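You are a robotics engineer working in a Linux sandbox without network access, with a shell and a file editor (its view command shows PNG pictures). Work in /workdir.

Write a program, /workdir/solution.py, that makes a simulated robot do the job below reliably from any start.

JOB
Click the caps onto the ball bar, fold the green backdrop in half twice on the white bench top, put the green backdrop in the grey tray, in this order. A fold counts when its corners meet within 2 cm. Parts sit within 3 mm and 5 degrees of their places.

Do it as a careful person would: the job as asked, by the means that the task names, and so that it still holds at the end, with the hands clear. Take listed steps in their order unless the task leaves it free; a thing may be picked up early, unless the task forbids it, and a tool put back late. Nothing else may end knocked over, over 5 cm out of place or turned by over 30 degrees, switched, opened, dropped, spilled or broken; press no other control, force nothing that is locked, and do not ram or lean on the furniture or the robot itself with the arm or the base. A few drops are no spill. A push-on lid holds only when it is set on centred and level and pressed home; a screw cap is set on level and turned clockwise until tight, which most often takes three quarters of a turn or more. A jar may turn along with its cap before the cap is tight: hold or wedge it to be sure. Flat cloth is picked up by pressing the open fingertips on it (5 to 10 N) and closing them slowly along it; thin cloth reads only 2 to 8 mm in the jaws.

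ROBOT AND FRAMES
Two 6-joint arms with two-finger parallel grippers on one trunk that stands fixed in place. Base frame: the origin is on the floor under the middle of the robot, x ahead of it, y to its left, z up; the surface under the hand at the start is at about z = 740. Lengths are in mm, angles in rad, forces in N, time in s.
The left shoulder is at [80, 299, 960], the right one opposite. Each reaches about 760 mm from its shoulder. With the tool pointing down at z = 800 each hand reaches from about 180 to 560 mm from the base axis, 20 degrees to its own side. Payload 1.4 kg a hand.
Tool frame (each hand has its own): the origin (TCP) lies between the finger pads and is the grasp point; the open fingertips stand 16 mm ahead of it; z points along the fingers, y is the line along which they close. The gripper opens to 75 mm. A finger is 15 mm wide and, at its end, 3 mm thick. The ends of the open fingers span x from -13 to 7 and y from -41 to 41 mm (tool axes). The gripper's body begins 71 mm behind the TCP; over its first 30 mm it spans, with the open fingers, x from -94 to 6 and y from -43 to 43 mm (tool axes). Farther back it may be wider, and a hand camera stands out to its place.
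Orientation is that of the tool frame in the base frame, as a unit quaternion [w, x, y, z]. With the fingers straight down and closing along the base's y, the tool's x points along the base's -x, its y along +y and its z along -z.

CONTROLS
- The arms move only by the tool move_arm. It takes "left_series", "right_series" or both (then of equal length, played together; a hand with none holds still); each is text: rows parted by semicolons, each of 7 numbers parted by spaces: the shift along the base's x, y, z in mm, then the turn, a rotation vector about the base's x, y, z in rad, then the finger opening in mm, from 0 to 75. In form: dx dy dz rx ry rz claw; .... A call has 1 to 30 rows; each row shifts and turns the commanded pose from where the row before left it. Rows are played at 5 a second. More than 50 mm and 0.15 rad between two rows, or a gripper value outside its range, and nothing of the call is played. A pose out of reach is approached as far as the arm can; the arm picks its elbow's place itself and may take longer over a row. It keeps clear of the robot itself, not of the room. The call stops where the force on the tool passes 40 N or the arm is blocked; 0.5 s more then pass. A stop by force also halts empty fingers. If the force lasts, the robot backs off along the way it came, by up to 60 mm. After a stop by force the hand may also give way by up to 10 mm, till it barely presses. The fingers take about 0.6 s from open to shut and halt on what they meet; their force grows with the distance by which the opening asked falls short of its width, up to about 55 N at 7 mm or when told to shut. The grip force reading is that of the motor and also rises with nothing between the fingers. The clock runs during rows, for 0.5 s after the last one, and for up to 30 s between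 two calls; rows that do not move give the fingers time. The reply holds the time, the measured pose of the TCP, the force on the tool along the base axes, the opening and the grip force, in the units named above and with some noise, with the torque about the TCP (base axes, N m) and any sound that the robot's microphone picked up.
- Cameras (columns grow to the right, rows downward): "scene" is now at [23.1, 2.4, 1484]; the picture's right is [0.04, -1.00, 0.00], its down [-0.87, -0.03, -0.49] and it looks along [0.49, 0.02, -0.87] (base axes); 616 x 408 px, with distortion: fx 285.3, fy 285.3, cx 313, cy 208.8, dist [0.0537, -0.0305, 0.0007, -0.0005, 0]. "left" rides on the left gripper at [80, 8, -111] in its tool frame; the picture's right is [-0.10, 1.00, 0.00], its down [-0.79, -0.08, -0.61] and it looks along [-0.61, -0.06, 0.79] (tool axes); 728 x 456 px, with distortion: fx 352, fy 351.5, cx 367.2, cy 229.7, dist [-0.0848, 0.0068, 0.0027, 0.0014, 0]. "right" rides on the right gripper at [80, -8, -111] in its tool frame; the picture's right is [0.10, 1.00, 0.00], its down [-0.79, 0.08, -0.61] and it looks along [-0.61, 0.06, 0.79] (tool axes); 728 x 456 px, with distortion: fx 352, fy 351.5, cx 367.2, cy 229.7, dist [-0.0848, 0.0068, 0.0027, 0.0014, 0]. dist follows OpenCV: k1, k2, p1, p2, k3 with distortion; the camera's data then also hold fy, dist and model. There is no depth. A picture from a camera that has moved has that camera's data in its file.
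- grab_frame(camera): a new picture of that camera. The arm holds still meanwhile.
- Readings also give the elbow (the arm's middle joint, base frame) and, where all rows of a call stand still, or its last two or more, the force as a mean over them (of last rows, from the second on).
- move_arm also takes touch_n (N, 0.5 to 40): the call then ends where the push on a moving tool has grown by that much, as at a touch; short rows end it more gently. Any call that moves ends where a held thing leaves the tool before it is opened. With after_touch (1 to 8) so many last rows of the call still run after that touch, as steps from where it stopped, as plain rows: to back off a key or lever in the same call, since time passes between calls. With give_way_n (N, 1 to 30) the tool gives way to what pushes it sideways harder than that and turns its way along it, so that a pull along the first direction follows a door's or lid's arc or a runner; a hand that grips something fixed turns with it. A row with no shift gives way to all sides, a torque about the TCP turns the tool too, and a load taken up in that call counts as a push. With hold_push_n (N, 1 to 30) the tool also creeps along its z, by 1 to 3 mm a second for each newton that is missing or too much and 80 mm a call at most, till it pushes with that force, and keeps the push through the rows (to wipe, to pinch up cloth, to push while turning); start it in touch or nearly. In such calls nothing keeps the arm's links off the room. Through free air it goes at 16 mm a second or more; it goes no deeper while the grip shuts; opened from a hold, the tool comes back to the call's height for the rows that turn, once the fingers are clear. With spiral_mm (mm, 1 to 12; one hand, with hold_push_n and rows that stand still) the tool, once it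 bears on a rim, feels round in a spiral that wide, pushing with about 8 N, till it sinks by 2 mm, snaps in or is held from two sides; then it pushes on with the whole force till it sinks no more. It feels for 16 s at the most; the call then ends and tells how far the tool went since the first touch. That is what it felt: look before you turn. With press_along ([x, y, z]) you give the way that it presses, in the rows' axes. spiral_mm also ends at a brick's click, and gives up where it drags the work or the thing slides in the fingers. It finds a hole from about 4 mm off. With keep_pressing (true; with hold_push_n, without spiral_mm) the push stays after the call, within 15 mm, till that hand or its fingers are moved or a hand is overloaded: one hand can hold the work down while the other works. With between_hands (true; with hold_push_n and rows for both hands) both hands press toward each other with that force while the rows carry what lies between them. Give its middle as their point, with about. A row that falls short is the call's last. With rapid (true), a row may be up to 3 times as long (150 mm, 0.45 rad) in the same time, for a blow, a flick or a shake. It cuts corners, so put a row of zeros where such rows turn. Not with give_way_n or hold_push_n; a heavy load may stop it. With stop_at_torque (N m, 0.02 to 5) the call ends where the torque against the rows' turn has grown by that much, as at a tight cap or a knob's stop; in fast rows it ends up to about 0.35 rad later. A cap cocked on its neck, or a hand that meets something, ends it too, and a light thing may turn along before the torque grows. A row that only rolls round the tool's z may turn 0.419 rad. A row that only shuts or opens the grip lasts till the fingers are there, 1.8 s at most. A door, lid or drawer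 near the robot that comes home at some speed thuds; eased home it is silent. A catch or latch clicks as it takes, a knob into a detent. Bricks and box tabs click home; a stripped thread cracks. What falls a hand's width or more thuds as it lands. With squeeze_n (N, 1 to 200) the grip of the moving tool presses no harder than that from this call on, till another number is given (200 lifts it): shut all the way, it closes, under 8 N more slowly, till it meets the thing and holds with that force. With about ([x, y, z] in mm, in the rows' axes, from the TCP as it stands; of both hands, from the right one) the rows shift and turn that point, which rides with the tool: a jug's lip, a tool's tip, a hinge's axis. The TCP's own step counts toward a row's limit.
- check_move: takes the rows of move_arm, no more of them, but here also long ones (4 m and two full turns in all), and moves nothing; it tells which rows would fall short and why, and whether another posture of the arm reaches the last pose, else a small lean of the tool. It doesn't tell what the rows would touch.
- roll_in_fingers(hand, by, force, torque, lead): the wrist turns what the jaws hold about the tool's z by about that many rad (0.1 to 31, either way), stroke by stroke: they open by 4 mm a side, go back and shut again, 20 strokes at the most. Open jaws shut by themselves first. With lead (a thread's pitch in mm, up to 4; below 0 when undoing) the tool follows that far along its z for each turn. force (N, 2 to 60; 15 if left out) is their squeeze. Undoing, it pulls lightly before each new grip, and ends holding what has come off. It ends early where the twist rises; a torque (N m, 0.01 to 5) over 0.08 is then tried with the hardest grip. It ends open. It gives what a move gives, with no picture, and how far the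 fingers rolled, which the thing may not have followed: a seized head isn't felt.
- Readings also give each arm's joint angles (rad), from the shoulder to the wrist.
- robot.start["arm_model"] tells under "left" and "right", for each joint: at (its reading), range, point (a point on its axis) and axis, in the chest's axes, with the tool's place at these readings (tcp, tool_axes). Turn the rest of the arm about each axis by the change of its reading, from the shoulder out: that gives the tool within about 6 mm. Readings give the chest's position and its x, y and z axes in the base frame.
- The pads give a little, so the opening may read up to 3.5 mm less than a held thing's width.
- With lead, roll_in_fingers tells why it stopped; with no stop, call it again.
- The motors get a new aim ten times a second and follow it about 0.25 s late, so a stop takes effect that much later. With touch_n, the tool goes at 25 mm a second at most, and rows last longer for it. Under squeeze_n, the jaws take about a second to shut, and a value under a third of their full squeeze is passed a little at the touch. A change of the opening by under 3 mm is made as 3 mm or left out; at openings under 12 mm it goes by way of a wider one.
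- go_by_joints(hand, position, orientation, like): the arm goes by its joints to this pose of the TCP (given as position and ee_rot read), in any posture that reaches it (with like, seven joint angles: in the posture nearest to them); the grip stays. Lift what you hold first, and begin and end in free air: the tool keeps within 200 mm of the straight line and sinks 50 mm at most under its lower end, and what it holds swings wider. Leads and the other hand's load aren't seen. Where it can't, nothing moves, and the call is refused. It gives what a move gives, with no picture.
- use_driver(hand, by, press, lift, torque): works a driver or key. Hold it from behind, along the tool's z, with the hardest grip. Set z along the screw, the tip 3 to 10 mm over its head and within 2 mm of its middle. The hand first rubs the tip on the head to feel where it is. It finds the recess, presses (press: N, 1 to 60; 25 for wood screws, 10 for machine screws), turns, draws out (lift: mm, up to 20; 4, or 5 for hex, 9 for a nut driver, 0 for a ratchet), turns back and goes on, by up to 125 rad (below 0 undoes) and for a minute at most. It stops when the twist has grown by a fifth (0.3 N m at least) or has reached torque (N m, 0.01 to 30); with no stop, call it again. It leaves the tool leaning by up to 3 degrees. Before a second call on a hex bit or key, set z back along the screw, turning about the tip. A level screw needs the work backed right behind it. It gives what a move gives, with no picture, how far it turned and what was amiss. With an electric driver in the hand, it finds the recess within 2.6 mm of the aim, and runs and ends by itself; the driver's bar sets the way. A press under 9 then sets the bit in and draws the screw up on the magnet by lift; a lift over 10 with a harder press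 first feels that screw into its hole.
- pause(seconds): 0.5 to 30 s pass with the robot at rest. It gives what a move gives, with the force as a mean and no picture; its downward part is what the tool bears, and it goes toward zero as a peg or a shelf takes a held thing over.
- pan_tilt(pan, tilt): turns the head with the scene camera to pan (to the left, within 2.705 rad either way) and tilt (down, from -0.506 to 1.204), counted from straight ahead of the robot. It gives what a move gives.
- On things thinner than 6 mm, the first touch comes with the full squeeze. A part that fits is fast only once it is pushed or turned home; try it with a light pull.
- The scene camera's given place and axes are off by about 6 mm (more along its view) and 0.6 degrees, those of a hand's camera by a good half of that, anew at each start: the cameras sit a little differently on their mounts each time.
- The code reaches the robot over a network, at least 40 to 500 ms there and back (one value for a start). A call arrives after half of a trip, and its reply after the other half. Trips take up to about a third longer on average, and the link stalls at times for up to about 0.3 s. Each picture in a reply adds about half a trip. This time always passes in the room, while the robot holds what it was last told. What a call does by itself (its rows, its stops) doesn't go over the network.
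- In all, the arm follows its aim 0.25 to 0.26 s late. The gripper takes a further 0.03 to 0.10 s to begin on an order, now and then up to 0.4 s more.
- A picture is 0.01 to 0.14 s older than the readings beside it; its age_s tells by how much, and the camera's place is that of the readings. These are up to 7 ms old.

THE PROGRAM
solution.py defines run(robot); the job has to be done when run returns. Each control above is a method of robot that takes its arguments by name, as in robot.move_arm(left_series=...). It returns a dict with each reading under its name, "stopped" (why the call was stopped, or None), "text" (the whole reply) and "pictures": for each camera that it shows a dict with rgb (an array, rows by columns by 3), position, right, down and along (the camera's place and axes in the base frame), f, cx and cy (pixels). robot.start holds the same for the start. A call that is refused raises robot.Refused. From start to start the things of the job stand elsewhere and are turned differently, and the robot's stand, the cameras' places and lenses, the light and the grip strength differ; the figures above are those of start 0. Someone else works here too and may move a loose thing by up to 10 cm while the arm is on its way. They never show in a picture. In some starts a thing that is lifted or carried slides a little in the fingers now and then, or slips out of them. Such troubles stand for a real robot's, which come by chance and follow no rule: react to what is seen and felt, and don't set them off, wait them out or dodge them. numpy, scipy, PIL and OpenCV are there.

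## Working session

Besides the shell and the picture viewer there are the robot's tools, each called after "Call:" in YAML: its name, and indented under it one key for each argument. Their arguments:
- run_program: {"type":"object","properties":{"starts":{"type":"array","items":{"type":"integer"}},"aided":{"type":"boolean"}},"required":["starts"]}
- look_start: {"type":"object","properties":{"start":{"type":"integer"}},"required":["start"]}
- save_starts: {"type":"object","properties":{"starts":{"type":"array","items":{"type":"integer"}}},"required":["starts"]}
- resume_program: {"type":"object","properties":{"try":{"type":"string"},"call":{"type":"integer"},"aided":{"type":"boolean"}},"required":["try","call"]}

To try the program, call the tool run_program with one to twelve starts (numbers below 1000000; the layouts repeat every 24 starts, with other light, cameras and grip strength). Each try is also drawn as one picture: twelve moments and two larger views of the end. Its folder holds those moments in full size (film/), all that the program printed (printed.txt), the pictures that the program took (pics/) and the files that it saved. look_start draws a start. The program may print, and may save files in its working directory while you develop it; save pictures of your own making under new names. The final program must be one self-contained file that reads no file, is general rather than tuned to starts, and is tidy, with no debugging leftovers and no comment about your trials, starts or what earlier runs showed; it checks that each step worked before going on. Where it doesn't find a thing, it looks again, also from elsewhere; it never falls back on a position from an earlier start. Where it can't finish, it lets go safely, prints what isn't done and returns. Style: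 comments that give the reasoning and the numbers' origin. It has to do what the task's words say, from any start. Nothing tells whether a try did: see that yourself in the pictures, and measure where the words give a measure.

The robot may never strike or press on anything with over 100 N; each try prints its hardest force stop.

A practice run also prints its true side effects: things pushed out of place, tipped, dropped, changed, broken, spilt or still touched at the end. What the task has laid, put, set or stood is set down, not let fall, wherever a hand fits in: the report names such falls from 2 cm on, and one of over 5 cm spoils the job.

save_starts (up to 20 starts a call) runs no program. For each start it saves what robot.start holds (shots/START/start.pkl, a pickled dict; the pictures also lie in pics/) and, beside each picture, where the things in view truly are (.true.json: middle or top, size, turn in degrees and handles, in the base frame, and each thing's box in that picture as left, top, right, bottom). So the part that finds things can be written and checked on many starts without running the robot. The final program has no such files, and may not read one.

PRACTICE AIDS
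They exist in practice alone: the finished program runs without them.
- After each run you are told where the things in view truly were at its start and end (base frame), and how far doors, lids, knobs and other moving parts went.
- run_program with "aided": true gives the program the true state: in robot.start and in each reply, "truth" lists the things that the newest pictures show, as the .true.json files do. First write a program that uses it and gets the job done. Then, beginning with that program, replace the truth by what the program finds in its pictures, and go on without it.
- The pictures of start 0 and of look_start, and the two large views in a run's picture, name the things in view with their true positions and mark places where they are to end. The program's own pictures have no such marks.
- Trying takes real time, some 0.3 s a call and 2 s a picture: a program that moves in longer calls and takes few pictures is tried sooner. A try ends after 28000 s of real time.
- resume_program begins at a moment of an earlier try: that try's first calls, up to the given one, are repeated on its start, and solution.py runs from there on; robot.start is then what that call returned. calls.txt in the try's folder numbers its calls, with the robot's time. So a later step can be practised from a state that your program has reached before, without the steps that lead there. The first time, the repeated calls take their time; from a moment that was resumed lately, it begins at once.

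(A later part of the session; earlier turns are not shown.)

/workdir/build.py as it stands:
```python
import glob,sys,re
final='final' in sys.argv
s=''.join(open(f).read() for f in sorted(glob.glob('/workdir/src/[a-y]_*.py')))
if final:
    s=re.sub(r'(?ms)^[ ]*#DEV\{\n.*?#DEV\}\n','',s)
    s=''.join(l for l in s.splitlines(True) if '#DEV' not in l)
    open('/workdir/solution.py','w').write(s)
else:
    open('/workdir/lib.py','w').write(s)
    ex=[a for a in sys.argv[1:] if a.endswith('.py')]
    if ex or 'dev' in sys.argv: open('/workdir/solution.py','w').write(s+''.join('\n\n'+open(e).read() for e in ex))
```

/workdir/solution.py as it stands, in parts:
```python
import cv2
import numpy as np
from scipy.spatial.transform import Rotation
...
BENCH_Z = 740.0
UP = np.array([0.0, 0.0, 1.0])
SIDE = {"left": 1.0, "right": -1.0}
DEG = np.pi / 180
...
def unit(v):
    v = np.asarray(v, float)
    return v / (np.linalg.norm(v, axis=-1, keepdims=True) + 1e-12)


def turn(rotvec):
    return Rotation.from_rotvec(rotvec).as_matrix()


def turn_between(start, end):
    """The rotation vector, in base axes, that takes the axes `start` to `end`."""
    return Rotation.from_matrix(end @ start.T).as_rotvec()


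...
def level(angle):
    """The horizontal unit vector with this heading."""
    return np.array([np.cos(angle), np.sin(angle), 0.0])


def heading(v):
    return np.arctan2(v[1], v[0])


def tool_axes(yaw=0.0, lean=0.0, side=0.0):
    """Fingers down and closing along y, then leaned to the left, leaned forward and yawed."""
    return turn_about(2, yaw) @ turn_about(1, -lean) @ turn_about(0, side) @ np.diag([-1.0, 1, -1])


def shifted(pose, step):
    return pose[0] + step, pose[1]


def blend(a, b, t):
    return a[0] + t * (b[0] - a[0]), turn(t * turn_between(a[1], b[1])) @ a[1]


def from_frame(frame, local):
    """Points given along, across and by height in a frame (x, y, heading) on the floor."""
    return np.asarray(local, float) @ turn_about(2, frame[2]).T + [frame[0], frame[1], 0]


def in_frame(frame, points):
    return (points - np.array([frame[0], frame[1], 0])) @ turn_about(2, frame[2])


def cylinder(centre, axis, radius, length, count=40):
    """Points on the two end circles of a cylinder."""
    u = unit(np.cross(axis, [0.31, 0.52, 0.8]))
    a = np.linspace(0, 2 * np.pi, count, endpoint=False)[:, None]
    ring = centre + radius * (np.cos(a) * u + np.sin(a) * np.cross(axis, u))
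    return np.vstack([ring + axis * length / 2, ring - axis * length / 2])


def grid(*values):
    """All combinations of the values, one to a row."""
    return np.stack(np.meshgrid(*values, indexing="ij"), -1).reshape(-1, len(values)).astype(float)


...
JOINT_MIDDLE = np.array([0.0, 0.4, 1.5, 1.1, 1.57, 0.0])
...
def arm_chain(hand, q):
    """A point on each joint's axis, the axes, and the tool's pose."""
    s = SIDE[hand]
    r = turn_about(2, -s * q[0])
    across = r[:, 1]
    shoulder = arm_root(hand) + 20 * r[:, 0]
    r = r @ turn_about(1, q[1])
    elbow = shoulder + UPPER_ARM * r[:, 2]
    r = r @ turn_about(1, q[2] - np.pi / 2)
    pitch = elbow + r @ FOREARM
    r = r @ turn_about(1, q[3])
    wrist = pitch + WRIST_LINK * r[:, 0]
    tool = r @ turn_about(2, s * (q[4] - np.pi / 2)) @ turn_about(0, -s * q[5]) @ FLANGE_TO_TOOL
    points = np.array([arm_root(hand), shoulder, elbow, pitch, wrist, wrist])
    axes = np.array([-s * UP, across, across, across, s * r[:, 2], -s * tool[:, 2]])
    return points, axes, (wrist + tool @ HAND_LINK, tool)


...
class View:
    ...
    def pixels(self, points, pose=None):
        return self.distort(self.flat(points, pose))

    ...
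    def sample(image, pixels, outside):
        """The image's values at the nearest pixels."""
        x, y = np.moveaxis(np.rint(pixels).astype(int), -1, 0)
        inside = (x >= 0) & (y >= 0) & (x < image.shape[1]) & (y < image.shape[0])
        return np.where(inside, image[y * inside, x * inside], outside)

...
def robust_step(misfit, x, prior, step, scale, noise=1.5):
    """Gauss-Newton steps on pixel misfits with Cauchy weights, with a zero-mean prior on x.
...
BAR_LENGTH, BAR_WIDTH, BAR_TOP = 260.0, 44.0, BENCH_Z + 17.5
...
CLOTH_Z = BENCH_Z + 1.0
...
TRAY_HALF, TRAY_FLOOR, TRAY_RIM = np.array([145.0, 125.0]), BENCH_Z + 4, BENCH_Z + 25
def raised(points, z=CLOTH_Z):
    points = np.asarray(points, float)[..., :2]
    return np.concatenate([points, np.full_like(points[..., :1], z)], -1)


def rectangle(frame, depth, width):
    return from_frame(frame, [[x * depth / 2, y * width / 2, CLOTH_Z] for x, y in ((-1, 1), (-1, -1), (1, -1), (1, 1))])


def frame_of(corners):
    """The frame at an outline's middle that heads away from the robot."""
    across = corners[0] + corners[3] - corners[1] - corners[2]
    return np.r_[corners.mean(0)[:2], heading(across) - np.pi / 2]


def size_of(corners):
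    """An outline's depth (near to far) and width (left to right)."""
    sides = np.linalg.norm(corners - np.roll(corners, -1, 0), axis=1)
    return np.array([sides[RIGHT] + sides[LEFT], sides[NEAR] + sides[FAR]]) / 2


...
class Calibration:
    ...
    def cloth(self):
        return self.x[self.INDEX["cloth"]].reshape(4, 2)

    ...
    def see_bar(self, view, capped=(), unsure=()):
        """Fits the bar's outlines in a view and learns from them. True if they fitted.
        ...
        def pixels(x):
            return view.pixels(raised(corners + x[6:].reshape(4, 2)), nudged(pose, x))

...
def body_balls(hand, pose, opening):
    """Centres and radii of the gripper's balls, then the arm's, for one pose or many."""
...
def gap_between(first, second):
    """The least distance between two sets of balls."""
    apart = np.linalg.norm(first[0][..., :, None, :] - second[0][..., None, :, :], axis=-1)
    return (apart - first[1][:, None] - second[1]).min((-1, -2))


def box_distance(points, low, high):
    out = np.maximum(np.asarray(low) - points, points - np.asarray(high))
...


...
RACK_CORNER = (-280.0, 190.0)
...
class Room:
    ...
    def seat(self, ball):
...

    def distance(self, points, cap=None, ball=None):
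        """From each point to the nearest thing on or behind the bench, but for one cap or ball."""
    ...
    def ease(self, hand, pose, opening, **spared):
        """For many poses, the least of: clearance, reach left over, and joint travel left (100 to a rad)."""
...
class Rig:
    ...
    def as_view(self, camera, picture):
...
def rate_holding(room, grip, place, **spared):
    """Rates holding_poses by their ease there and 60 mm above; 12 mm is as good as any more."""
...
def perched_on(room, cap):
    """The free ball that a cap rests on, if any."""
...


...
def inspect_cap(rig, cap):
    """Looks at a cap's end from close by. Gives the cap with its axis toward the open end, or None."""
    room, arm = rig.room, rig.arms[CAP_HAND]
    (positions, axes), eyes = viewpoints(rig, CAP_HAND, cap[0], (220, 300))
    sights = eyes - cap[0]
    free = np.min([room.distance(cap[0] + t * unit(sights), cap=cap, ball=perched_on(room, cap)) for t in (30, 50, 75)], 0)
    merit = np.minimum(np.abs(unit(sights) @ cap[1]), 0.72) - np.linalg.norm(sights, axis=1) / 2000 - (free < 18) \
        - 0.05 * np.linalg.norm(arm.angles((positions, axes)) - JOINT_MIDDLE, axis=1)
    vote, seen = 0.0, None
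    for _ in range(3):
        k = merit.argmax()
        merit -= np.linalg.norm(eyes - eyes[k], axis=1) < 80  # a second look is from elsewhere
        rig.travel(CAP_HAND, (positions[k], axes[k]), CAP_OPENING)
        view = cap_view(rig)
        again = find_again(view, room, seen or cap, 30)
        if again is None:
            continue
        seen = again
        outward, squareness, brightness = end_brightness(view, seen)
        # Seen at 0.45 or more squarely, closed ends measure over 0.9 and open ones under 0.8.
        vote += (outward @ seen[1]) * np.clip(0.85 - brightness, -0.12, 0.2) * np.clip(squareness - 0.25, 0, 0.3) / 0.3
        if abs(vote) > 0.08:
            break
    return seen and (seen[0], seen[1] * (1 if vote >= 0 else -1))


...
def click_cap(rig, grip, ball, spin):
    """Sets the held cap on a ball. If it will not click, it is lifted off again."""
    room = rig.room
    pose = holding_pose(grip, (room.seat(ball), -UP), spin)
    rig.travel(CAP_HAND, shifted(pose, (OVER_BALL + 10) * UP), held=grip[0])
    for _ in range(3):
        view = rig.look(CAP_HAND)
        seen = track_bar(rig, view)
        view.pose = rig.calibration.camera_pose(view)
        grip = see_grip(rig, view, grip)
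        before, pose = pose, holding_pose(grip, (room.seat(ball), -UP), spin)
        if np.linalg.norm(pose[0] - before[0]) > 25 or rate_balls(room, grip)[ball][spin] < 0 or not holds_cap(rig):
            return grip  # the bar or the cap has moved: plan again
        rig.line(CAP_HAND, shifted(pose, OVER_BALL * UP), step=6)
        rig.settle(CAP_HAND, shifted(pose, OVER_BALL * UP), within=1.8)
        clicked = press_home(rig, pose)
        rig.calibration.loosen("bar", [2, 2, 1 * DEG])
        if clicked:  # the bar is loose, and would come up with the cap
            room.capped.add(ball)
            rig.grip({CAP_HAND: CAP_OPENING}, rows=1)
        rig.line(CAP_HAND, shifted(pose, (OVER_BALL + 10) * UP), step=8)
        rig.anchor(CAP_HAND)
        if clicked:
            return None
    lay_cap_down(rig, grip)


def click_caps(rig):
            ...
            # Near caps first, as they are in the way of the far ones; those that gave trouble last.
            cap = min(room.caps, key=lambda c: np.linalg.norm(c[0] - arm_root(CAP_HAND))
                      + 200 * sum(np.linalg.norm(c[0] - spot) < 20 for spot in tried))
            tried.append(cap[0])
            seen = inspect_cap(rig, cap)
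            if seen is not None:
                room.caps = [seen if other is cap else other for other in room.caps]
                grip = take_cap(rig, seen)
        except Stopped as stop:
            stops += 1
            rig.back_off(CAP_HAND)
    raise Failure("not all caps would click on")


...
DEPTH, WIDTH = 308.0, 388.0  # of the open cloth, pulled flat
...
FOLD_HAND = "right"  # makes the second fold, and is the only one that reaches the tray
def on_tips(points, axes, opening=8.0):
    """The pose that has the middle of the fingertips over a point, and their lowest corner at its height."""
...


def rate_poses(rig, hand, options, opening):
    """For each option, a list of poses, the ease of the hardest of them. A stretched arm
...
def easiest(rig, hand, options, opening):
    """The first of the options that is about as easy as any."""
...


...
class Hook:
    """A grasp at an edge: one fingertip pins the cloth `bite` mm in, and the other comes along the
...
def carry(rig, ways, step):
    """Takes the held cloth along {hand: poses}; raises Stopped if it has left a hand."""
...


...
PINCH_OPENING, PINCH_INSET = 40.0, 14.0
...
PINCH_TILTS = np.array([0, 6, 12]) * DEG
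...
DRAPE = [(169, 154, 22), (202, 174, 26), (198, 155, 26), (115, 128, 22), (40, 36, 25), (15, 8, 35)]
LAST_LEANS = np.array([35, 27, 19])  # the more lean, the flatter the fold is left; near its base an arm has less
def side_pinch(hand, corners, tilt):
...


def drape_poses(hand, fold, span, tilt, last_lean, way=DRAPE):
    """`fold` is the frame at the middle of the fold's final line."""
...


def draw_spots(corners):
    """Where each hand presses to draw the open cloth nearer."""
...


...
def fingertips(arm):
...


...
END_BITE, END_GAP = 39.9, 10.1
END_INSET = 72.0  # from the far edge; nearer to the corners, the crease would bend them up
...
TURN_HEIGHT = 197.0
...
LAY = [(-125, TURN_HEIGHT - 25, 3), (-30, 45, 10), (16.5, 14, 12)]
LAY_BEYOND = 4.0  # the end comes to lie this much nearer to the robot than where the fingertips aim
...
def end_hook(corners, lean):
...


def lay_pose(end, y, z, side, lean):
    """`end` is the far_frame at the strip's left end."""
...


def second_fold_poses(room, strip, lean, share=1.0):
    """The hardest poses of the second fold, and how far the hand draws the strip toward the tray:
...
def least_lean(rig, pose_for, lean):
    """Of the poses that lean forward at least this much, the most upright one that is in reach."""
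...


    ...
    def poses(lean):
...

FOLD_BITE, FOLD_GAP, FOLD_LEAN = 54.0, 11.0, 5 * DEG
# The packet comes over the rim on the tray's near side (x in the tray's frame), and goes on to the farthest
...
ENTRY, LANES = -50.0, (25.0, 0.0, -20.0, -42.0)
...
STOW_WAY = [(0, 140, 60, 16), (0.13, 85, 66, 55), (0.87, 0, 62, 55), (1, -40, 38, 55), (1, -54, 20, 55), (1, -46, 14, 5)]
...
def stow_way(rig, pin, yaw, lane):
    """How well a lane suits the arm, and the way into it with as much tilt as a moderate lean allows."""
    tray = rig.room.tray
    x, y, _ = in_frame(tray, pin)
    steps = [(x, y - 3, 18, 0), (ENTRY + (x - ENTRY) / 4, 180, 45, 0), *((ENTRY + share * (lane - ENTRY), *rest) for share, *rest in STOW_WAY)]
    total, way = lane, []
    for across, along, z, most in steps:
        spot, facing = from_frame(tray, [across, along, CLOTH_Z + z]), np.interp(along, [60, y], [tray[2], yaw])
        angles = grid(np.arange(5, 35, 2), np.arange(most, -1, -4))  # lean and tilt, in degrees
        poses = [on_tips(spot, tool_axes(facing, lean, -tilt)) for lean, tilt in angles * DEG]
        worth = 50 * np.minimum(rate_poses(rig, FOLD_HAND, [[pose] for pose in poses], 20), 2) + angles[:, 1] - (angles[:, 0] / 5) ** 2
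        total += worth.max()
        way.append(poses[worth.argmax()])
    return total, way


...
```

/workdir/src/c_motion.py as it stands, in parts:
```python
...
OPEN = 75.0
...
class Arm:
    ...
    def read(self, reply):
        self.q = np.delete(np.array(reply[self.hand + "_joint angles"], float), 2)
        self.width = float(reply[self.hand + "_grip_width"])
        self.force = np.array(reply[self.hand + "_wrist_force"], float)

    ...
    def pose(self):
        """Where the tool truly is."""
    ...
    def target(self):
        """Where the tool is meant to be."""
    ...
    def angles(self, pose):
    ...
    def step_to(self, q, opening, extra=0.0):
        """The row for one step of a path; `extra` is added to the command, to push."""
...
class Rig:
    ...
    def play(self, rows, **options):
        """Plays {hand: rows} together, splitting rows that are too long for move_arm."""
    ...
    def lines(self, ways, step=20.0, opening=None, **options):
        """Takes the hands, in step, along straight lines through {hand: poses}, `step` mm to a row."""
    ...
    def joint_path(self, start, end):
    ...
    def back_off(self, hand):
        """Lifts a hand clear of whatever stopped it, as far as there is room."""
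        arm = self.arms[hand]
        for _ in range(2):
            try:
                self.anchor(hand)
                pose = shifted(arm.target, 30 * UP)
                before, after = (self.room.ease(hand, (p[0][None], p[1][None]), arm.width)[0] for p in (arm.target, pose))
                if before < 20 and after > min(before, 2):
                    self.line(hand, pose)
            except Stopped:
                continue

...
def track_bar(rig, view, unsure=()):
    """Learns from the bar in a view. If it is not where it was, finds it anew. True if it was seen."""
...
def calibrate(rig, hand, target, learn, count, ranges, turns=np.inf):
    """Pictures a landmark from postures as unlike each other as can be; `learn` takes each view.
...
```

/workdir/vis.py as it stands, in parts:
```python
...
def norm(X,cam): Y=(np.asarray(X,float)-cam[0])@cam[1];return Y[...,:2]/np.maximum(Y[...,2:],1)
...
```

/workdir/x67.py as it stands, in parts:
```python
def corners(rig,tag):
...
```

```bash
cd /workdir && cp solution.py sol_pre_tidy.py && grep -n "DEV" src/*.py | cut -c1-150 | head -70; awk 'length>120 && !/#DEV/ {print FILENAME":"FNR": "$0}' src/*.py | cut -c1-200
```

```text
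src/b_vision.py:264:    view.bar_score = score.max()  #DEV
src/b_vision.py:331:    view.cap_fit = (contrast, share)  #DEV
src/b_vision.py:510:    view.tray_fit = int(fitting), int(shown), round(100 * scale); view.dbg = pixels, found, good  #DEV
src/b_vision.py:678:        view.bar_fit = (np.sum(np.abs(r) < 1.2) / expected, x @ prior @ x, expected)  #DEV
src/b_vision.py:710:        view.cloth_fit = (len(keys), x @ prior @ x + r @ r)  #DEV
src/c_motion.py:200:            if "fall short" in text: P("  CHECK", [l[:110] for l in text.splitlines() if "short" in l]) if not getattr(self, "told
src/c_motion.py:230:        P("  TIGHT", ends, [round(g) for g, _ in tight], arm.goal, arm.angles(pose))  #DEV
src/c_motion.py:279:            self.misses = getattr(self, "misses", []) + [np.linalg.norm(miss)]  #DEV
src/c_motion.py:306:        view.truth = reply.get("truth")  #DEV
src/c_motion.py:307:        self.views = getattr(self, "views", []) + [(view, set(self.room.capped))]  #DEV
src/d_caps.py:162:        P("  inspect", seen, view.cap_fit if hasattr(view, "cap_fit") else 0, squareness, brightness, vote)  #DEV
src/d_caps.py:180:    P("  take", GRIP_ROWS[row] / [DEG, 1, 1], "direct", direct.max(), "pick", picks[row].max(), picks.max())  #DEV
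src/d_caps.py:195:    P("  above", seen and seen[0] - cap[0], seen and seen[1] @ cap[1])  #DEV
src/d_caps.py:203:    capst(rig, "  at")  #DEV
src/d_caps.py:240:    P("  roll", way, gain(way), gain(-way), ease[k], behind[k // len(turns)], along[k // len(turns)], height[k // len(turns)], turns
src/d_caps.py:254:    capst(rig, "  hook")  #DEV
src/d_caps.py:255:    rig.look(CAP_HAND)  #DEV
src/d_caps.py:257:    rig.look(CAP_HAND)  #DEV
src/d_caps.py:258:    capst(rig, "  rolled")  #DEV
src/d_caps.py:270:    P("  grip", seen[0] - grip[0], (np.arctan2(seen[1][0], seen[1][2]) - np.arctan2(grip[1][0], grip[1][2])) / DEG, share, squarenes
src/d_caps.py:300:    P("  lay", best)  #DEV
src/d_caps.py:314:    capst(rig, "  laid")  #DEV
src/d_caps.py:324:        capst(rig, "  half")  #DEV
src/d_caps.py:333:        capst(rig, "  F%d" % force)  #DEV
src/d_caps.py:350:        P("  over", ball, seen, getattr(view, "bar_fit", 0), pose[0] - before[0])  #DEV
src/d_caps.py:355:        capst(rig, "  over")  #DEV
src/d_caps.py:384:            P("survey", rig.reply["time"], room.capped, [c[0].round().tolist() for c in room.caps], rig.calibration.bar)  #DEV
src/d_caps.py:398:            P("STOPPED", stop)  #DEV
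src/e_cloth.py:51:    for h, p in poses.items(): P("  press", h, rig.arms[h].pose[0] - p[0], turn_between(p[1], rig.arms[h].pose[1]) / DEG, rig.arms[h
src/e_cloth.py:115:            P("  bite", self.bite + self.miss, good.sum())  #DEV
src/e_cloth.py:194:    P("  pinch plan", frame / [1, 1, DEG], frame_of(places[best]) / [1, 1, DEG], *[r[i] for i in {0, best} for r in ratings.values(
src/e_cloth.py:225:    P("  strip plan", fold / [1, 1, DEG], np.array(ratings)[:, best], len(some), [LAST_LEANS[leans[h][:, best].argmax()].item() for
src/e_cloth.py:241:        P("  middle", hand, round(misses[hand], 1), round(np.linalg.norm(np.diff(found[ends], axis=0)), 1))  #DEV
src/e_cloth.py:270:    st(rig, "  pinched")  #DEV
src/e_cloth.py:292:    P("  hover", seen, [getattr(v, "cloth_fit", 0) for v in views], [lies_at(v, corners) for v in views], off(rig, corners))  #DEV
src/e_cloth.py:303:    st(rig, "  hang"); rig.look("scene"); meet(rig, f"  span{span:.0f}")  #DEV
src/e_cloth.py:361:        P("  sides", camera, seen, (found - corners)[:, :2].ravel(), off(rig, found))  #DEV
src/e_cloth.py:381:    rig.look(FOLD_HAND); meet(rig, f"  hooked L{lean / DEG:.0f} draw{draw:.0f} r{ratings.max():.0f} miss{hook.miss:.1f} w{rig.arms[
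src/e_cloth.py:394:    meet(rig, f"  turn x{x + END_INSET:.0f} y{y:.0f} rot{(end[2] - yaw) / DEG:.0f}")  #DEV
src/e_cloth.py:398:    rig.look(FOLD_HAND); meet(rig, f"  down {[round(np.arcsin(p[1][0, 2]) / DEG) for p in way]}")  #DEV
src/e_cloth.py:449:    P("  tray", view.camera, found is not None and found / [1, 1, DEG], view.tray_fit)  #DEV
src/e_cloth.py:478:        rig.dbg = getattr(rig, "dbg", []) + [angles[worth.argmax()].astype(int).tolist()]  #DEV
src/e_cloth.py:505:    rig.look(FOLD_HAND); meet(rig, f"  slung w{rig.arms[FOLD_HAND].width}"); rig.dbg = []  #DEV
src/e_cloth.py:509:    k = np.abs(np.array(LANES) - in_frame(room.tray, way[-1][0])[0] - 2).argmin(); P("  way", LANES[k], *rig.dbg[k * len(way):][:le
src/e_cloth.py:511:    rig.look(FOLD_HAND); meet(rig, "  Tdown")  #DEV
src/e_cloth.py:558:            P("survey", rig.reply["time"], folds, frame_of(corners) / [1, 1, DEG], size_of(corners), round(fill, 2)); meet(rig, f" 
src/e_cloth.py:559:            dump(rig, f"state{turn_number}.pkl", calibrated=calibrated)  #DEV
src/e_cloth.py:575:                P("  where", in_frame(rig.room.tray, corners)[:, :2].round().ravel())  #DEV
src/e_cloth.py:580:            P("STOPPED", stop)  #DEV
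src/f_main.py:18:        P("FAILED", repr(trouble))  #DEV
src/b_vision.py:341:     middle, rim = (view.pixels(np.vstack([cylinder(end, outward, r, 0, 24) for r in radii])) for radii in ((4, 8, 11), (17,)))
src/b_vision.py:383:     patches = cv2.findContours((view.green & ~view.hidden).astype(np.uint8), cv2.RETR_EXTERNAL, cv2.CHAIN_APPROX_NONE)[0]
src/b_vision.py:395:         return rectangle([*middle, (angle - 90 * quarters) * DEG], depth, width), cv2.contourArea(flat) / (depth * width)
src/b_vision.py:401:     middle, along = np.median(points, 0), unit(np.median(points[len(points) // 2:], 0) - np.median(points[:len(points) // 2], 0))
src/b_vision.py:476:             if np.sum(shown & (view.sample(view.green, view.pixels(spots), False) != (sign > 0))) > max(3, 0.4 * shown.sum()):
src/b_vision.py:483:     return from_frame(tray, np.vstack([grid((-a, a), (-b, b), (BENCH_Z, TRAY_RIM)) for a, b in TRAY_HALF - 7 * np.eye(2)]))
src/b_vision.py:505:             return ((view.pixels(from_frame(tray + y[:3], local * [1 + y[3], 1 + y[3], 1])) - found) * normals).sum(1)[good]
src/b_vision.py:507:         step, _, r = robust_step(misfit, np.zeros(4), np.diag([0.01, 0.01, 100, 2500]), np.array([0.1, 0.1, 3e-4, 3e-4]), reach / 3)
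src/b_vision.py:527:     ARM_USUAL = np.r_[np.array([0, -1.0, 0.8] + [0] * 9 + [-0.2, -0.09, -0.02, -0.1, -0.1, -0.07]) * DEG, 0.5, 0, -2.5, 0, 0, 0]
src/b_vision.py:542:             self.cov -= self.cov @ link.T @ np.linalg.solve(link @ self.cov @ link.T + 3.0 ** 2 * np.eye(3), link @ self.cov)
src/b_zroom.py:13:              for x in np.linspace(7, back, int((7 - back) / 16) + 2) for depth in ({thickness, 1} if z < 0 else {thickness})]
src/b_zroom.py:111:         rack = box_distance(in_frame(self.frame, centres), (-2000, RACK_CORNER[1], 0), (RACK_CORNER[0], 2000, 2000)) - radii
src/c_motion.py:160:             size = max(max(np.linalg.norm(b[0] - a[0]), 300 * np.linalg.norm(turn_between(a[1], b[1]))) for a, b in legs)
src/c_motion.py:180:         """For each step of a path, the clearance from the room and the other arm; `held` is a cap's centre in tool axes."""
src/c_motion.py:185:                          gap_between(body_balls(hand, poses, opening), body_balls(other.hand, other.pose, other.width)) - 30)
src/c_motion.py:215:                 yield [q for c, d in zip(knots, knots[1:]) if np.abs(d - c).max() > 0.02 for q in self.joint_path(c, d)] + [end]
src/c_motion.py:243:                 before, after = (self.room.ease(hand, (p[0][None], p[1][None]), arm.width)[0] for p in (arm.target, pose))
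src/c_motion.py:270:             choices = [(chosen, np.linalg.lstsq(effect * chosen, miss, rcond=None)[0]) for chosen in grid(*[(0, 1)] * 6)[1:]]
src/c_motion.py:271:             chosen, step = min(choices, key=lambda c: np.sum((miss - effect @ c[1]) ** 2) + np.sum((0.15 * DEG * effect * c[0]) ** 2))
src/c_motion.py:318:             rig.lines({hand: [shifted(arm.target, min(BENCH_Z + 30 - arm.target[0][2], 0) * UP)] for hand, arm in full.items()},
src/c_motion.py:367:     novelty = np.where(np.abs(angles - JOINT_MIDDLE).max(1) < turns, 9 - np.linalg.norm(angles - JOINT_MIDDLE, axis=1), 0)
src/c_motion.py:400:     if not calibrate(rig, "left", raised(calibration.bar, BAR_TOP), lambda view: track_bar(rig, view), 7, (290, 360), 1.3):
src/d_caps.py:71:     return {k: np.minimum(rate_holding(room, grip, (room.seat(k), -UP), ball=k), most) for k, most in zip(free, (12, 7, 6.8, 6.6))}
src/d_caps.py:125:     rig.calibration.see_bar(view, room.capped, [k for k in (perched_on(room, cap) for cap in room.caps) if k is not None])
src/d_caps.py:146:     free = np.min([room.distance(cap[0] + t * unit(sights), cap=cap, ball=perched_on(room, cap)) for t in (30, 50, 75)], 0)
src/d_caps.py:229:     turns = grid(heading(outward) + np.array([-10, 0, 10]) * DEG, np.arange(30, 71, 4) * DEG, np.arange(-90, 91, 30) * DEG)
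src/d_caps.py:238:     merit = np.where(ease > 1, np.minimum(ease, 4) - np.repeat(0.7 * height + 0.15 * np.abs(along), len(turns)), -np.inf)
src/d_caps.py:266:     ways = [np.r_[axes[:, 0], 0, 0, 0], np.r_[axes[:, 1], 0, 0, 0], np.r_[axes[:, 2], 0, 0, 0], np.r_[0, 0, 0, axes[:, 1]]]
src/e_cloth.py:99:         axes = turn(tilt * np.cross(self.inward, UP)) @ tool_axes((heading(self.inward) - np.pi / 4) % np.pi - np.pi / 4, self.lean)
src/e_cloth.py:128:                 rig.play({FOLD_HAND: [arm.step_to(arm.angles(shifted(self.pose(width - 4), self.sink)), width, push) for width in widths]})
src/e_cloth.py:163:     spot = from_frame([*corners[[0, 3] if hand == "left" else [1, 2], :2].mean(0), yaw], [0, -SIDE[hand] * PINCH_INSET, CLOTH_Z])
src/e_cloth.py:170:                     tool_axes(fold[2] - SIDE[hand] * np.pi / 2, tilt, SIDE[hand] * (lean if z > 50 else min(lean, last_lean)) * DEG), 0)
src/e_cloth.py:183:     moves = [(pull, pull * slant, share) for pull in np.arange(25, 151, 12.5) for slant in (-0.3, 0, 0.3) for share in (0, 0.5, 1)]
src/e_cloth.py:184:     places = [from_frame(frame + [-pull, aside, -share * np.clip(frame[2], -pull / 300, pull / 300)], in_frame(frame, corners))
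src/e_cloth.py:189:     ratings = {hand: rate_poses(rig, hand, [[side_pinch(hand, place, tilt)] for place in places for tilt in PINCH_TILTS],
src/e_cloth.py:195:     return places[best] if best else None, {hand: PINCH_TILTS[np.minimum(r[best], 2).argmax()] for hand, r in ratings.items()}
src/e_cloth.py:202:         ways[hand] = easiest(rig, hand, [[on_tips(draw_spots(c)[hand], tool_axes(frame_of(c)[2] - s * yaw * DEG, lean * DEG))
src/e_cloth.py:216:     leans = {hand: np.array([rate_poses(rig, hand, [drape_poses(hand, folds[k], span, tilts[hand], lean, DRAPE[1::4]) for k in some], 0)
src/e_cloth.py:219:     ratings.append(np.max([rate_poses(rig, FOLD_HAND, [second_fold_poses(room, strips[k], lean)[0] for k in some], 20) - 30 * lean
src/e_cloth.py:226:     return {hand: drape_poses(hand, fold, span, tilts[hand], LAST_LEANS[leans[hand][:, best].argmax()]) for hand in SIDE}, fold[2]
src/e_cloth.py:277:     buckles = {hand: shifted(aims[hand], -25 * np.sign(miss) * ahead) for hand, miss in misses.items() if 4 <= abs(miss) < np.inf}
src/e_cloth.py:298:     span = np.linalg.norm(fingertips(rig.arms["left"]) - fingertips(rig.arms["right"])) + np.clip(WIDTH - size_of(corners)[1], 0, 12) - 2
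src/e_cloth.py:338:     return on_tips(from_frame(end, [LAY_BEYOND - END_INSET, y - END_BITE, CLOTH_Z + z]), tool_axes(end[2], lean, side * DEG))
src/e_cloth.py:347:     return [end_hook(strip, lean).pose(), lay_pose(end, *LAY[0], lean + 6 * DEG), lay_pose(end, *LAY[-1], lean + 6 * DEG)], draw
src/e_cloth.py:353:     return poses[(np.minimum(rate_poses(rig, FOLD_HAND, [[pose] for pose in poses], 20), 2) - 0.01 * np.arange(len(poses))).argmax()]
src/e_cloth.py:369:     plans = [(lean, *second_fold_poses(rig.room, corners, lean, share)) for lean in END_LEANS for share in (0.25, 0.5, 0.75, 1)]
src/e_cloth.py:386:     carry(rig, {FOLD_HAND: [least_lean(rig, lambda a: on_tips(tips + TURN_HEIGHT * UP, tool_axes(yaw, a)), lean + 3 * DEG)]}, 20)
src/e_cloth.py:425:     rig.play({FOLD_HAND: [arm.step_to(arm.angles(shifted(blend(shut, spread, (width - 4) / (OPEN - 4)), sink)), width, push)
src/e_cloth.py:441: STOW_WAY = [(0, 140, 60, 16), (0.13, 85, 66, 55), (0.87, 0, 62, 55), (1, -40, 38, 55), (1, -54, 20, 55), (1, -46, 14, 5)]
src/e_cloth.py:462:     return Hook(corners[1:3].mean(0), level(frame_of(corners)[2] + np.pi / 2), FOLD_LEAN, FOLD_BITE, FOLD_GAP, 4.7, 12 * DEG)
src/e_cloth.py:469:     steps = [(x, y - 3, 18, 0), (ENTRY + (x - ENTRY) / 4, 180, 45, 0), *((ENTRY + share * (lane - ENTRY), *rest) for share, *rest in STOW_WAY)]
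src/e_cloth.py:475:         worth = 50 * np.minimum(rate_poses(rig, FOLD_HAND, [[pose] for pose in poses], 20), 2) + angles[:, 1] - (angles[:, 0] / 5) ** 2
src/e_cloth.py:485:     way = [least_lean(rig, lambda lean: on_tips(point, tool_axes(rig.room.tray[2], lean)), 0) for point in (spot, spot + shift)]
src/f_main.py:7: STEPS = {"caps": "click the caps onto the ball bar", "fold": "fold the backdrop twice", "stow": "put the backdrop in the tray"}
```

```bash
cd /workdir && cat > tidy1.py <<'EOF'
R={
('b_vision',341):'''    middle, rim = (view.pixels(np.vstack([cylinder(end, outward, r, 0, 24) for r in radii]))
                   for radii in ((4, 8, 11), (17,)))''',
('b_vision',383):'''    green = (view.green & ~view.hidden).astype(np.uint8)
    patches = cv2.findContours(green, cv2.RETR_EXTERNAL, cv2.CHAIN_APPROX_NONE)[0]''',
('b_vision',395):'''        outline = rectangle([*middle, (angle - 90 * quarters) * DEG], depth, width)
        return outline, cv2.contourArea(flat) / (depth * width)''',
('b_vision',401):'''    half = len(points) // 2
    middle, along = np.median(points, 0), unit(np.median(points[half:], 0) - np.median(points[:half], 0))''',
('b_vision',476):'''            wrong = view.sample(view.green, view.pixels(spots), False) != (sign > 0)
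            if np.sum(shown & wrong) > max(3, 0.4 * shown.sum()):''',
('b_vision',483):'''    boxes = [grid((-a, a), (-b, b), (BENCH_Z, TRAY_RIM)) for a, b in TRAY_HALF - 7 * np.eye(2)]
    return from_frame(tray, np.vstack(boxes))''',
('b_vision',505):'''            moved = from_frame(tray + y[:3], local * [1 + y[3], 1 + y[3], 1])
            return ((view.pixels(moved) - found) * normals).sum(1)[good]''',
('b_vision',507):'''        step, _, r = robust_step(misfit, np.zeros(4), np.diag([0.01, 0.01, 100, 2500]),
                                 np.array([0.1, 0.1, 3e-4, 3e-4]), reach / 3)''',
('b_vision',527):'''    ARM_USUAL = np.r_[np.array([0, -1.0, 0.8] + [0] * 9 + [-0.2, -0.09, -0.02, -0.1, -0.1, -0.07]) * DEG,
                      0.5, 0, -2.5, 0, 0, 0]''',
('b_vision',542):'''            spread = link @ self.cov @ link.T + 3.0 ** 2 * np.eye(3)
            self.cov -= self.cov @ link.T @ np.linalg.solve(spread, link @ self.cov)''',
('b_zroom',13):'''             for x in np.linspace(7, back, int((7 - back) / 16) + 2)
             for depth in ({thickness, 1} if z < 0 else {thickness})]''',
('b_zroom',111):'''        rack = box_distance(in_frame(self.frame, centres),
                            (-2000, RACK_CORNER[1], 0), (RACK_CORNER[0], 2000, 2000)) - radii''',
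('c_motion',160):'''            size = max(max(np.linalg.norm(b[0] - a[0]), 300 * np.linalg.norm(turn_between(a[1], b[1])))
                       for a, b in legs)''',
('c_motion',180):'''        """For each step of a path, the clearance from the room and the other arm.

        `held` is a cap's centre in tool axes.
        """''',
('c_motion',185):'''                         gap_between(body_balls(hand, poses, opening),
                                     body_balls(other.hand, other.pose, other.width)) - 30)''',
('c_motion',215):'''                legs = [(c, d) for c, d in zip(knots, knots[1:]) if np.abs(d - c).max() > 0.02]
                yield [q for c, d in legs for q in self.joint_path(c, d)] + [end]''',
('c_motion',243):'''                before, after = (self.room.ease(hand, (p[0][None], p[1][None]), arm.width)[0]
                                 for p in (arm.target, pose))''',
('c_motion',270):'''            choices = [(chosen, np.linalg.lstsq(effect * chosen, miss, rcond=None)[0])
                       for chosen in grid(*[(0, 1)] * 6)[1:]]''',
('c_motion',271):'''            chosen, step = min(choices, key=lambda c: np.sum((miss - effect @ c[1]) ** 2)
                               + np.sum((0.15 * DEG * effect * c[0]) ** 2))''',
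('c_motion',318):'''            rig.lines({hand: [shifted(arm.target, min(BENCH_Z + 30 - arm.target[0][2], 0) * UP)]
                       for hand, arm in full.items()}, 10, touch_n=15)''',
('c_motion',319):None,
('c_motion',367):'''    bent = angles - JOINT_MIDDLE
    novelty = np.where(np.abs(bent).max(1) < turns, 9 - np.linalg.norm(bent, axis=1), 0)''',
('c_motion',400):'''    target = raised(calibration.bar, BAR_TOP)
    if not calibrate(rig, "left", target, lambda view: track_bar(rig, view), 7, (290, 360), 1.3):''',
('d_caps',71):'''    return {k: np.minimum(rate_holding(room, grip, (room.seat(k), -UP), ball=k), most)
            for k, most in zip(free, (12, 7, 6.8, 6.6))}''',
('d_caps',125):'''    unsure = [k for k in (perched_on(room, cap) for cap in room.caps) if k is not None]
    rig.calibration.see_bar(view, room.capped, unsure)''',
('d_caps',146):'''    free = np.min([room.distance(cap[0] + t * unit(sights), cap=cap, ball=perched_on(room, cap))
                   for t in (30, 50, 75)], 0)''',
('d_caps',229):'''    turns = grid(heading(outward) + np.array([-10, 0, 10]) * DEG, np.arange(30, 71, 4) * DEG,
                 np.arange(-90, 91, 30) * DEG)''',
('d_caps',238):'''    cost = np.repeat(0.7 * height + 0.15 * np.abs(along), len(turns))
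    merit = np.where(ease > 1, np.minimum(ease, 4) - cost, -np.inf)''',
('d_caps',266):'''    ways = [np.r_[axes[:, k], 0, 0, 0] for k in range(3)] + [np.r_[0, 0, 0, axes[:, 1]]]''',
('e_cloth',99):'''        yaw = (heading(self.inward) - np.pi / 4) % np.pi - np.pi / 4
        axes = turn(tilt * np.cross(self.inward, UP)) @ tool_axes(yaw, self.lean)''',
('e_cloth',128):'''                rig.play({FOLD_HAND: [arm.step_to(arm.angles(shifted(self.pose(width - 4), self.sink)), width, push)
                                      for width in widths]})''',
('e_cloth',163):'''    middle = corners[[0, 3] if hand == "left" else [1, 2], :2].mean(0)
    spot = from_frame([*middle, yaw], [0, -SIDE[hand] * PINCH_INSET, CLOTH_Z])''',
('e_cloth',169):'''    s = SIDE[hand]
    return [on_tips(from_frame(fold, [x, s * span / 2, CLOTH_Z + z]),''',
('e_cloth',170):'''                    tool_axes(fold[2] - s * np.pi / 2, tilt, s * (lean if z > 50 else min(lean, last_lean)) * DEG), 0)''',
('e_cloth',183):'''    moves = [(pull, pull * slant, share)
             for pull in np.arange(25, 151, 12.5) for slant in (-0.3, 0, 0.3) for share in (0, 0.5, 1)]''',
('e_cloth',184):'''    local = in_frame(frame, corners)
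    places = [from_frame(frame + [-pull, aside, -share * np.clip(frame[2], -pull / 300, pull / 300)], local)''',
('e_cloth',189):'''    options = {hand: [[side_pinch(hand, place, tilt)] for place in places for tilt in PINCH_TILTS] for hand in SIDE}
    ratings = {hand: rate_poses(rig, hand, options[hand], PINCH_OPENING).reshape(len(places), -1) - 40 * PINCH_TILTS
               for hand in SIDE}''',
('e_cloth',190):None,
('e_cloth',195):'''    tilts = {hand: PINCH_TILTS[np.minimum(r[best], 2).argmax()] for hand, r in ratings.items()}
    return places[best] if best else None, tilts''',
('e_cloth',202):'''        options = [[on_tips(draw_spots(c)[hand], tool_axes(frame_of(c)[2] - s * yaw * DEG, lean * DEG))
                    for c in (corners, place)] for lean in (0, 15) for yaw in (45, 90, 0)]
        ways[hand] = easiest(rig, hand, options, 0)''',
('e_cloth',203):None,
('e_cloth',216):'''
    def rate_drape(hand, lean):
        options = [drape_poses(hand, folds[k], span, tilts[hand], lean, DRAPE[1::4]) for k in some]
        return rate_poses(rig, hand, options, 0) - 0.4 * (LAST_LEANS[0] - lean)

    def rate_second_fold(lean):
        options = [second_fold_poses(room, strips[k], lean)[0] for k in some]
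        return rate_poses(rig, FOLD_HAND, options, 20) - 30 * lean

    leans = {hand: np.array([rate_drape(hand, lean) for lean in LAST_LEANS]) for hand in SIDE}''',
('e_cloth',217):None,
('e_cloth',219):'''    ratings.append(np.max([rate_second_fold(lean) for lean in END_LEANS], 0))''',
('e_cloth',220):None,
('e_cloth',226):'''    return {hand: drape_poses(hand, fold, span, tilts[hand], LAST_LEANS[leans[hand][:, best].argmax()])
            for hand in SIDE}, fold[2]''',
('e_cloth',277):'''    buckles = {hand: shifted(aims[hand], -25 * np.sign(miss) * ahead)
               for hand, miss in misses.items() if 4 <= abs(miss) < np.inf}''',
('e_cloth',298):'''    apart = np.linalg.norm(fingertips(rig.arms["left"]) - fingertips(rig.arms["right"]))
    span = apart + np.clip(WIDTH - size_of(corners)[1], 0, 12) - 2''',
('e_cloth',338):'''    spot = from_frame(end, [LAY_BEYOND - END_INSET, y - END_BITE, CLOTH_Z + z])
    return on_tips(spot, tool_axes(end[2], lean, side * DEG))''',
('e_cloth',347):'''    return [end_hook(strip, lean).pose(), *(lay_pose(end, *LAY[k], lean + 6 * DEG) for k in (0, -1))], draw''',
('e_cloth',353):'''    ratings = rate_poses(rig, FOLD_HAND, [[pose] for pose in poses], 20)
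    return poses[(np.minimum(ratings, 2) - 0.01 * np.arange(len(poses))).argmax()]''',
('e_cloth',369):'''    plans = [(lean, *second_fold_poses(rig.room, corners, lean, share))
             for lean in END_LEANS for share in (0.25, 0.5, 0.75, 1)]''',
('e_cloth',386):'''    raised_end = least_lean(rig, lambda a: on_tips(tips + TURN_HEIGHT * UP, tool_axes(yaw, a)), lean + 3 * DEG)
    carry(rig, {FOLD_HAND: [raised_end]}, 20)''',
('e_cloth',425):'''    way = {width: shifted(blend(shut, spread, (width - 4) / (OPEN - 4)), sink)
           for width in (*np.arange(12, OPEN, 5), OPEN - 1)}
    rig.play({FOLD_HAND: [arm.step_to(arm.angles(pose), width, push) for width, pose in way.items()]})''',
('e_cloth',426):None,
('e_cloth',441):'''STOW_WAY = [(0, 140, 60, 16), (0.13, 85, 66, 55), (0.87, 0, 62, 55),
            (1, -40, 38, 55), (1, -54, 20, 55), (1, -46, 14, 5)]''',
('e_cloth',462):'''    inward = level(frame_of(corners)[2] + np.pi / 2)
    return Hook(corners[1:3].mean(0), inward, FOLD_LEAN * DEG, FOLD_BITE, FOLD_GAP, 4.7, 12 * DEG)''',
('e_cloth',469):'''    steps = [(x, y - 3, 18, 0), (ENTRY + (x - ENTRY) / 4, 180, 45, 0)]
    steps += [(ENTRY + share * (lane - ENTRY), *rest) for share, *rest in STOW_WAY]''',
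('e_cloth',475):'''        ratings = rate_poses(rig, FOLD_HAND, [[pose] for pose in poses], 20)
        worth = 50 * np.minimum(ratings, 2) + angles[:, 1] - (angles[:, 0] / 5) ** 2''',
('e_cloth',485):'''    way = [least_lean(rig, lambda lean: on_tips(point, tool_axes(rig.room.tray[2], lean)), 0)
           for point in (spot, spot + shift)]''',
('f_main',7):'''STEPS = {"caps": "click the caps onto the ball bar", "fold": "fold the backdrop twice",
         "stow": "put the backdrop in the tray"}''',
}
import collections
by=collections.defaultdict(dict)
for (f,n),v in R.items():by[f][n]=v
for f,d in by.items():
    L=open(f'src_bak_1605/{f}.py').read().split('\n')
    for n in sorted(d,reverse=True):
        if d[n] is None: print('DEL',f,n,L[n-1]); del L[n-1]
        else: L[n-1]=d[n]
    open(f'src/{f}.py','w').write('\n'.join(L))
def sub(f,a,b):
    s=open(f'src/{f}.py').read();assert s.count(a)==1,(f,a,s.count(a));open(f'src/{f}.py','w').write(s.replace(a,b))
sub('e_cloth','FOLD_BITE, FOLD_GAP, FOLD_LEAN = 54.0, 11.0, 5 * DEG','FOLD_BITE, FOLD_GAP = 54.0, 11.0\nFOLD_LEAN = 5  # degrees forward, at the least')
sub('e_cloth','grid(np.arange(5, 35, 2), np.arange(most','grid(np.arange(FOLD_LEAN, 35, 2), np.arange(most')
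sub('e_cloth','''        except Stopped as stop:
            P("STOPPED", stop)  #DEV''','''        except Stopped:
            P("STOPPED", __import__("sys").exc_info()[1])  #DEV''')
sub('d_caps','''        except Stopped as stop:
            P("STOPPED", stop)  #DEV''','''        except Stopped:
            P("STOPPED", __import__("sys").exc_info()[1])  #DEV''')
sub('d_caps','        seen = track_bar(rig, view)\n','        track_bar(rig, view)\n')
sub('d_caps','P("  over", ball, seen, ','P("  over", ball, ')
sub('c_motion','''        self.force = np.array(reply[self.hand + "_wrist_force"], float)''','''        self.force = np.array(reply[self.hand + "_wrist_force"], float)  #DEV''')
EOF
python3 tidy1.py; sed -n 300,316p src/c_motion.py; python3 build.py final; python3 chk.py | grep -v "unused local"; diff sol_pre_tidy.py solution.py | grep -c '^[<>]'
```

```text
DEL c_motion 319                       10, touch_n=15)
DEL e_cloth 426                           for width in (*np.arange(12, OPEN, 5), OPEN - 1)]})
DEL e_cloth 220                            for lean in END_LEANS], 0))
DEL e_cloth 217                              - 0.4 * (LAST_LEANS[0] - lean) for lean in LAST_LEANS]) for hand in SIDE}
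DEL e_cloth 203                                           for c in (corners, place)] for lean in (0, 15) for yaw in (45, 90, 0)], 0)
DEL e_cloth 190                                 PINCH_OPENING).reshape(len(places), -1) - 40 * PINCH_TILTS for hand in SIDE}
    def as_view(self, camera, picture):
        view = View(camera, picture)
        if camera in SIDE:
            arm = self.arms[camera]
            offset, facing = nominal_mount(camera)
            axes = view.read_pose[1] @ facing.T  # the camera's data have more digits than the readings
            view.q, view.pull = inverse(camera, view.read_pose[0] - axes @ offset, axes)[0], arm.pull
            view.hidden = view.cover(gripper_parts(arm.width), self.calibration.mount[camera], 4)
        view.pose = self.calibration.camera_pose(view)
        return view

    def look(self, camera):
        reply = self.robot.grab_frame(camera=camera)
        self.clicks += "snap" in reply["text"] or "click" in reply["text"]
        view = self.as_view(camera, reply["pictures"][camera])
        view.truth = reply.get("truth")  #DEV
        self.views = getattr(self, "views", []) + [(view, set(self.room.capped))]  #DEV
unused top []
unused attrs []
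max len 120 []
28 def turn_between(start, end):
29     """The rotation vector, in base axes, that takes the axes `start` to `end`."""
30     return Rotation.from_matrix(end @ start.T).as_rotvec()
92 # Kinematics. The link lengths and joint ranges are those of robot.start["arm_model"];
159 # start and end in tool axes, triangulated from pictures of the open and shut fingers.
271         run = np.r_[0, np.cumsum(np.linalg.norm(flat[b] - flat[a], axis=1))]
272         spots = np.linspace(0, run[-1], int(min(run[-1] * self.focal[0] / gap, 500)) + 8, endpoint=False)
274             spots = np.union1d(spots, run[:-1])
275         k = np.clip(np.searchsorted(run, spots, "right") - 1, 0, len(a) - 1)
276         a, b, t = a[k], b[k], (spots - run[k]) / (run[k + 1] - run[k] + 1e-12)
342     trial = view.pixels(points - shifts[:, None], nominal)
343     contrast = sum(w * view.sample(view.field["dark"], trial - w * 4 * normals, -0.5) for w in (1, -1))
358 # The ball bar and the caps, with sizes measured in calibrated pictures
501 # corners: near left, near right, far right, far left. Side k runs from corner k to the next.
606             start, end = raised(corners[[k, (k + 1) % 4]], z)
607             way = unit(end - start)
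608             pixel_size = np.linalg.norm((start + end) / 2 - view.pose[0]) / view.focal[0]
609             points = np.linspace(start + 8 * way, end - 8 * way, int(np.linalg.norm(end - start) / 4))
611             lines.append((start[:2], way[:2]))
624         start, end = corners[[k, (k + 1) % 4]]
625         points, inward = np.linspace(start, end, 24)[2:-2], margin * np.cross(UP, unit(end - start))
928 # The room as measured in pictures, in the bar's frame (along it, across it, height).
1042         """How far short of its command each joint stops, as measured in slow sweeps.
1096         self.arms = {hand: Arm(hand, self.calibration, robot.start) for hand in SIDE}
1097         self.reply = robot.start
1124                     arm.lead = arm.lead * ("now the measured one" not in self.reply["text"])
1162     def joint_path(self, start, end):
1163         count = int(np.max(np.abs(end - start) / [0.07, 0.08, 0.08, 0.1, 0.12, 0.12])) + 1
1164         return list(np.linspace(start, end, count + 1)[1:])
1204         start, end, inward = arm.target, arm.angles(pose), np.array([0.2, 0, 0, 0, 0, 0])
1208                         for p, h in ((start, rise), (pose, fall)))
1251     def settle(self, hand, pose=None, within=1.2, tries=14):
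1260         for attempt in range(tries + 1):
1263             if np.linalg.norm(miss) < within + 0.2 * attempt or attempt == tries:
1384         calibration.mount[hand] = fit_mount(View(hand, rig.robot.start["pictures"][hand]))[0]
1625     # The fingertips start behind the cap and as far below its crest as the reach allows.
1652     rig.settle(CAP_HAND, shifted(pose, 20 * UP), within=2.5, tries=5)
1654     rig.line(CAP_HAND, shifted(pose, shift), step=3)  # slowly, or the cap would run on
1832         rig.settle(hand, shifted(pose, hover * UP), tries=3)
1853     length = max(np.linalg.norm(end[0] - start[0]) for start, end in ways.values())
1856         for hand, (start, end) in ways.items():
1858             pose = shifted(blend(start, end, gone / length), pressed[hand][0] - start[0])
2390 def run(robot):
192
```

```bash
cd /workdir && cat > tidy2.py <<'EOF'
def sub(f,a,b):
    s=open(f'src/{f}.py').read();assert s.count(a)==1,(f,a,s.count(a));open(f'src/{f}.py','w').write(s.replace(a,b))
sub('a_base','import cv2\n','''"""Clicks the caps onto the ball bar, folds the backdrop twice and puts it in the tray.

The arms' readings are degrees wrong, so the hand cameras first calibrate them on the bar and
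on the cloth. Everything else is planned from pictures, and after each step a new picture of
the bench decides what comes next: a thing that has been moved or has slipped is taken again.
"""

import cv2
''')
sub('c_motion','''        view = self.as_view(camera, reply["pictures"][camera])
        view.truth = reply.get("truth")  #DEV
        self.views = getattr(self, "views", []) + [(view, set(self.room.capped))]  #DEV
        return view
''','''        #DEV{
        view = self.as_view(camera, reply["pictures"][camera])
        view.truth = reply.get("truth")
        self.views = getattr(self, "views", []) + [(view, set(self.room.capped))]
        return view
        #DEV}
        return self.as_view(camera, reply["pictures"][camera])
''')
sub('d_caps','''    sights = eyes - cap[0]
''','''    if not len(eyes):
        return None
    sights = eyes - cap[0]
''')
EOF
python3 tidy2.py; python3 build.py final; python3 chk.py | grep -v "unused local" | head -4; diff sol_pre_tidy.py solution.py | grep -A8 -B3 "as_view(camera, reply"; python3 -c "import solution"; cp solution.py sol_v1.py
```

```text
unused top []
unused attrs []
max len 120 []
35 def turn_between(start, end):
>             chosen, step = min(choices, key=lambda c: np.sum((miss - effect @ c[1]) ** 2)
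>                                + np.sum((0.15 * DEG * effect * c[0]) ** 2))
1283,1284c1310
<         view = self.as_view(camera, reply["pictures"][camera])
<         return view
---
>         return self.as_view(camera, reply["pictures"][camera])
1294,1295c1320,1321
<             rig.lines({hand: [shifted(arm.target, min(BENCH_Z + 30 - arm.target[0][2], 0) * UP)] for hand, arm in full.items()},
<                       10, touch_n=15)
---
>             rig.lines({hand: [shifted(arm.target, min(BENCH_Z + 30 - arm.target[0][2], 0) * UP)]
>                        for hand, arm in full.items()}, 10, touch_n=15)
1343c1369,1370
<     novelty = np.where(np.abs(angles - JOINT_MIDDLE).max(1) < turns, 9 - np.linalg.norm(angles - JOINT_MIDDLE, axis=1), 0)
```

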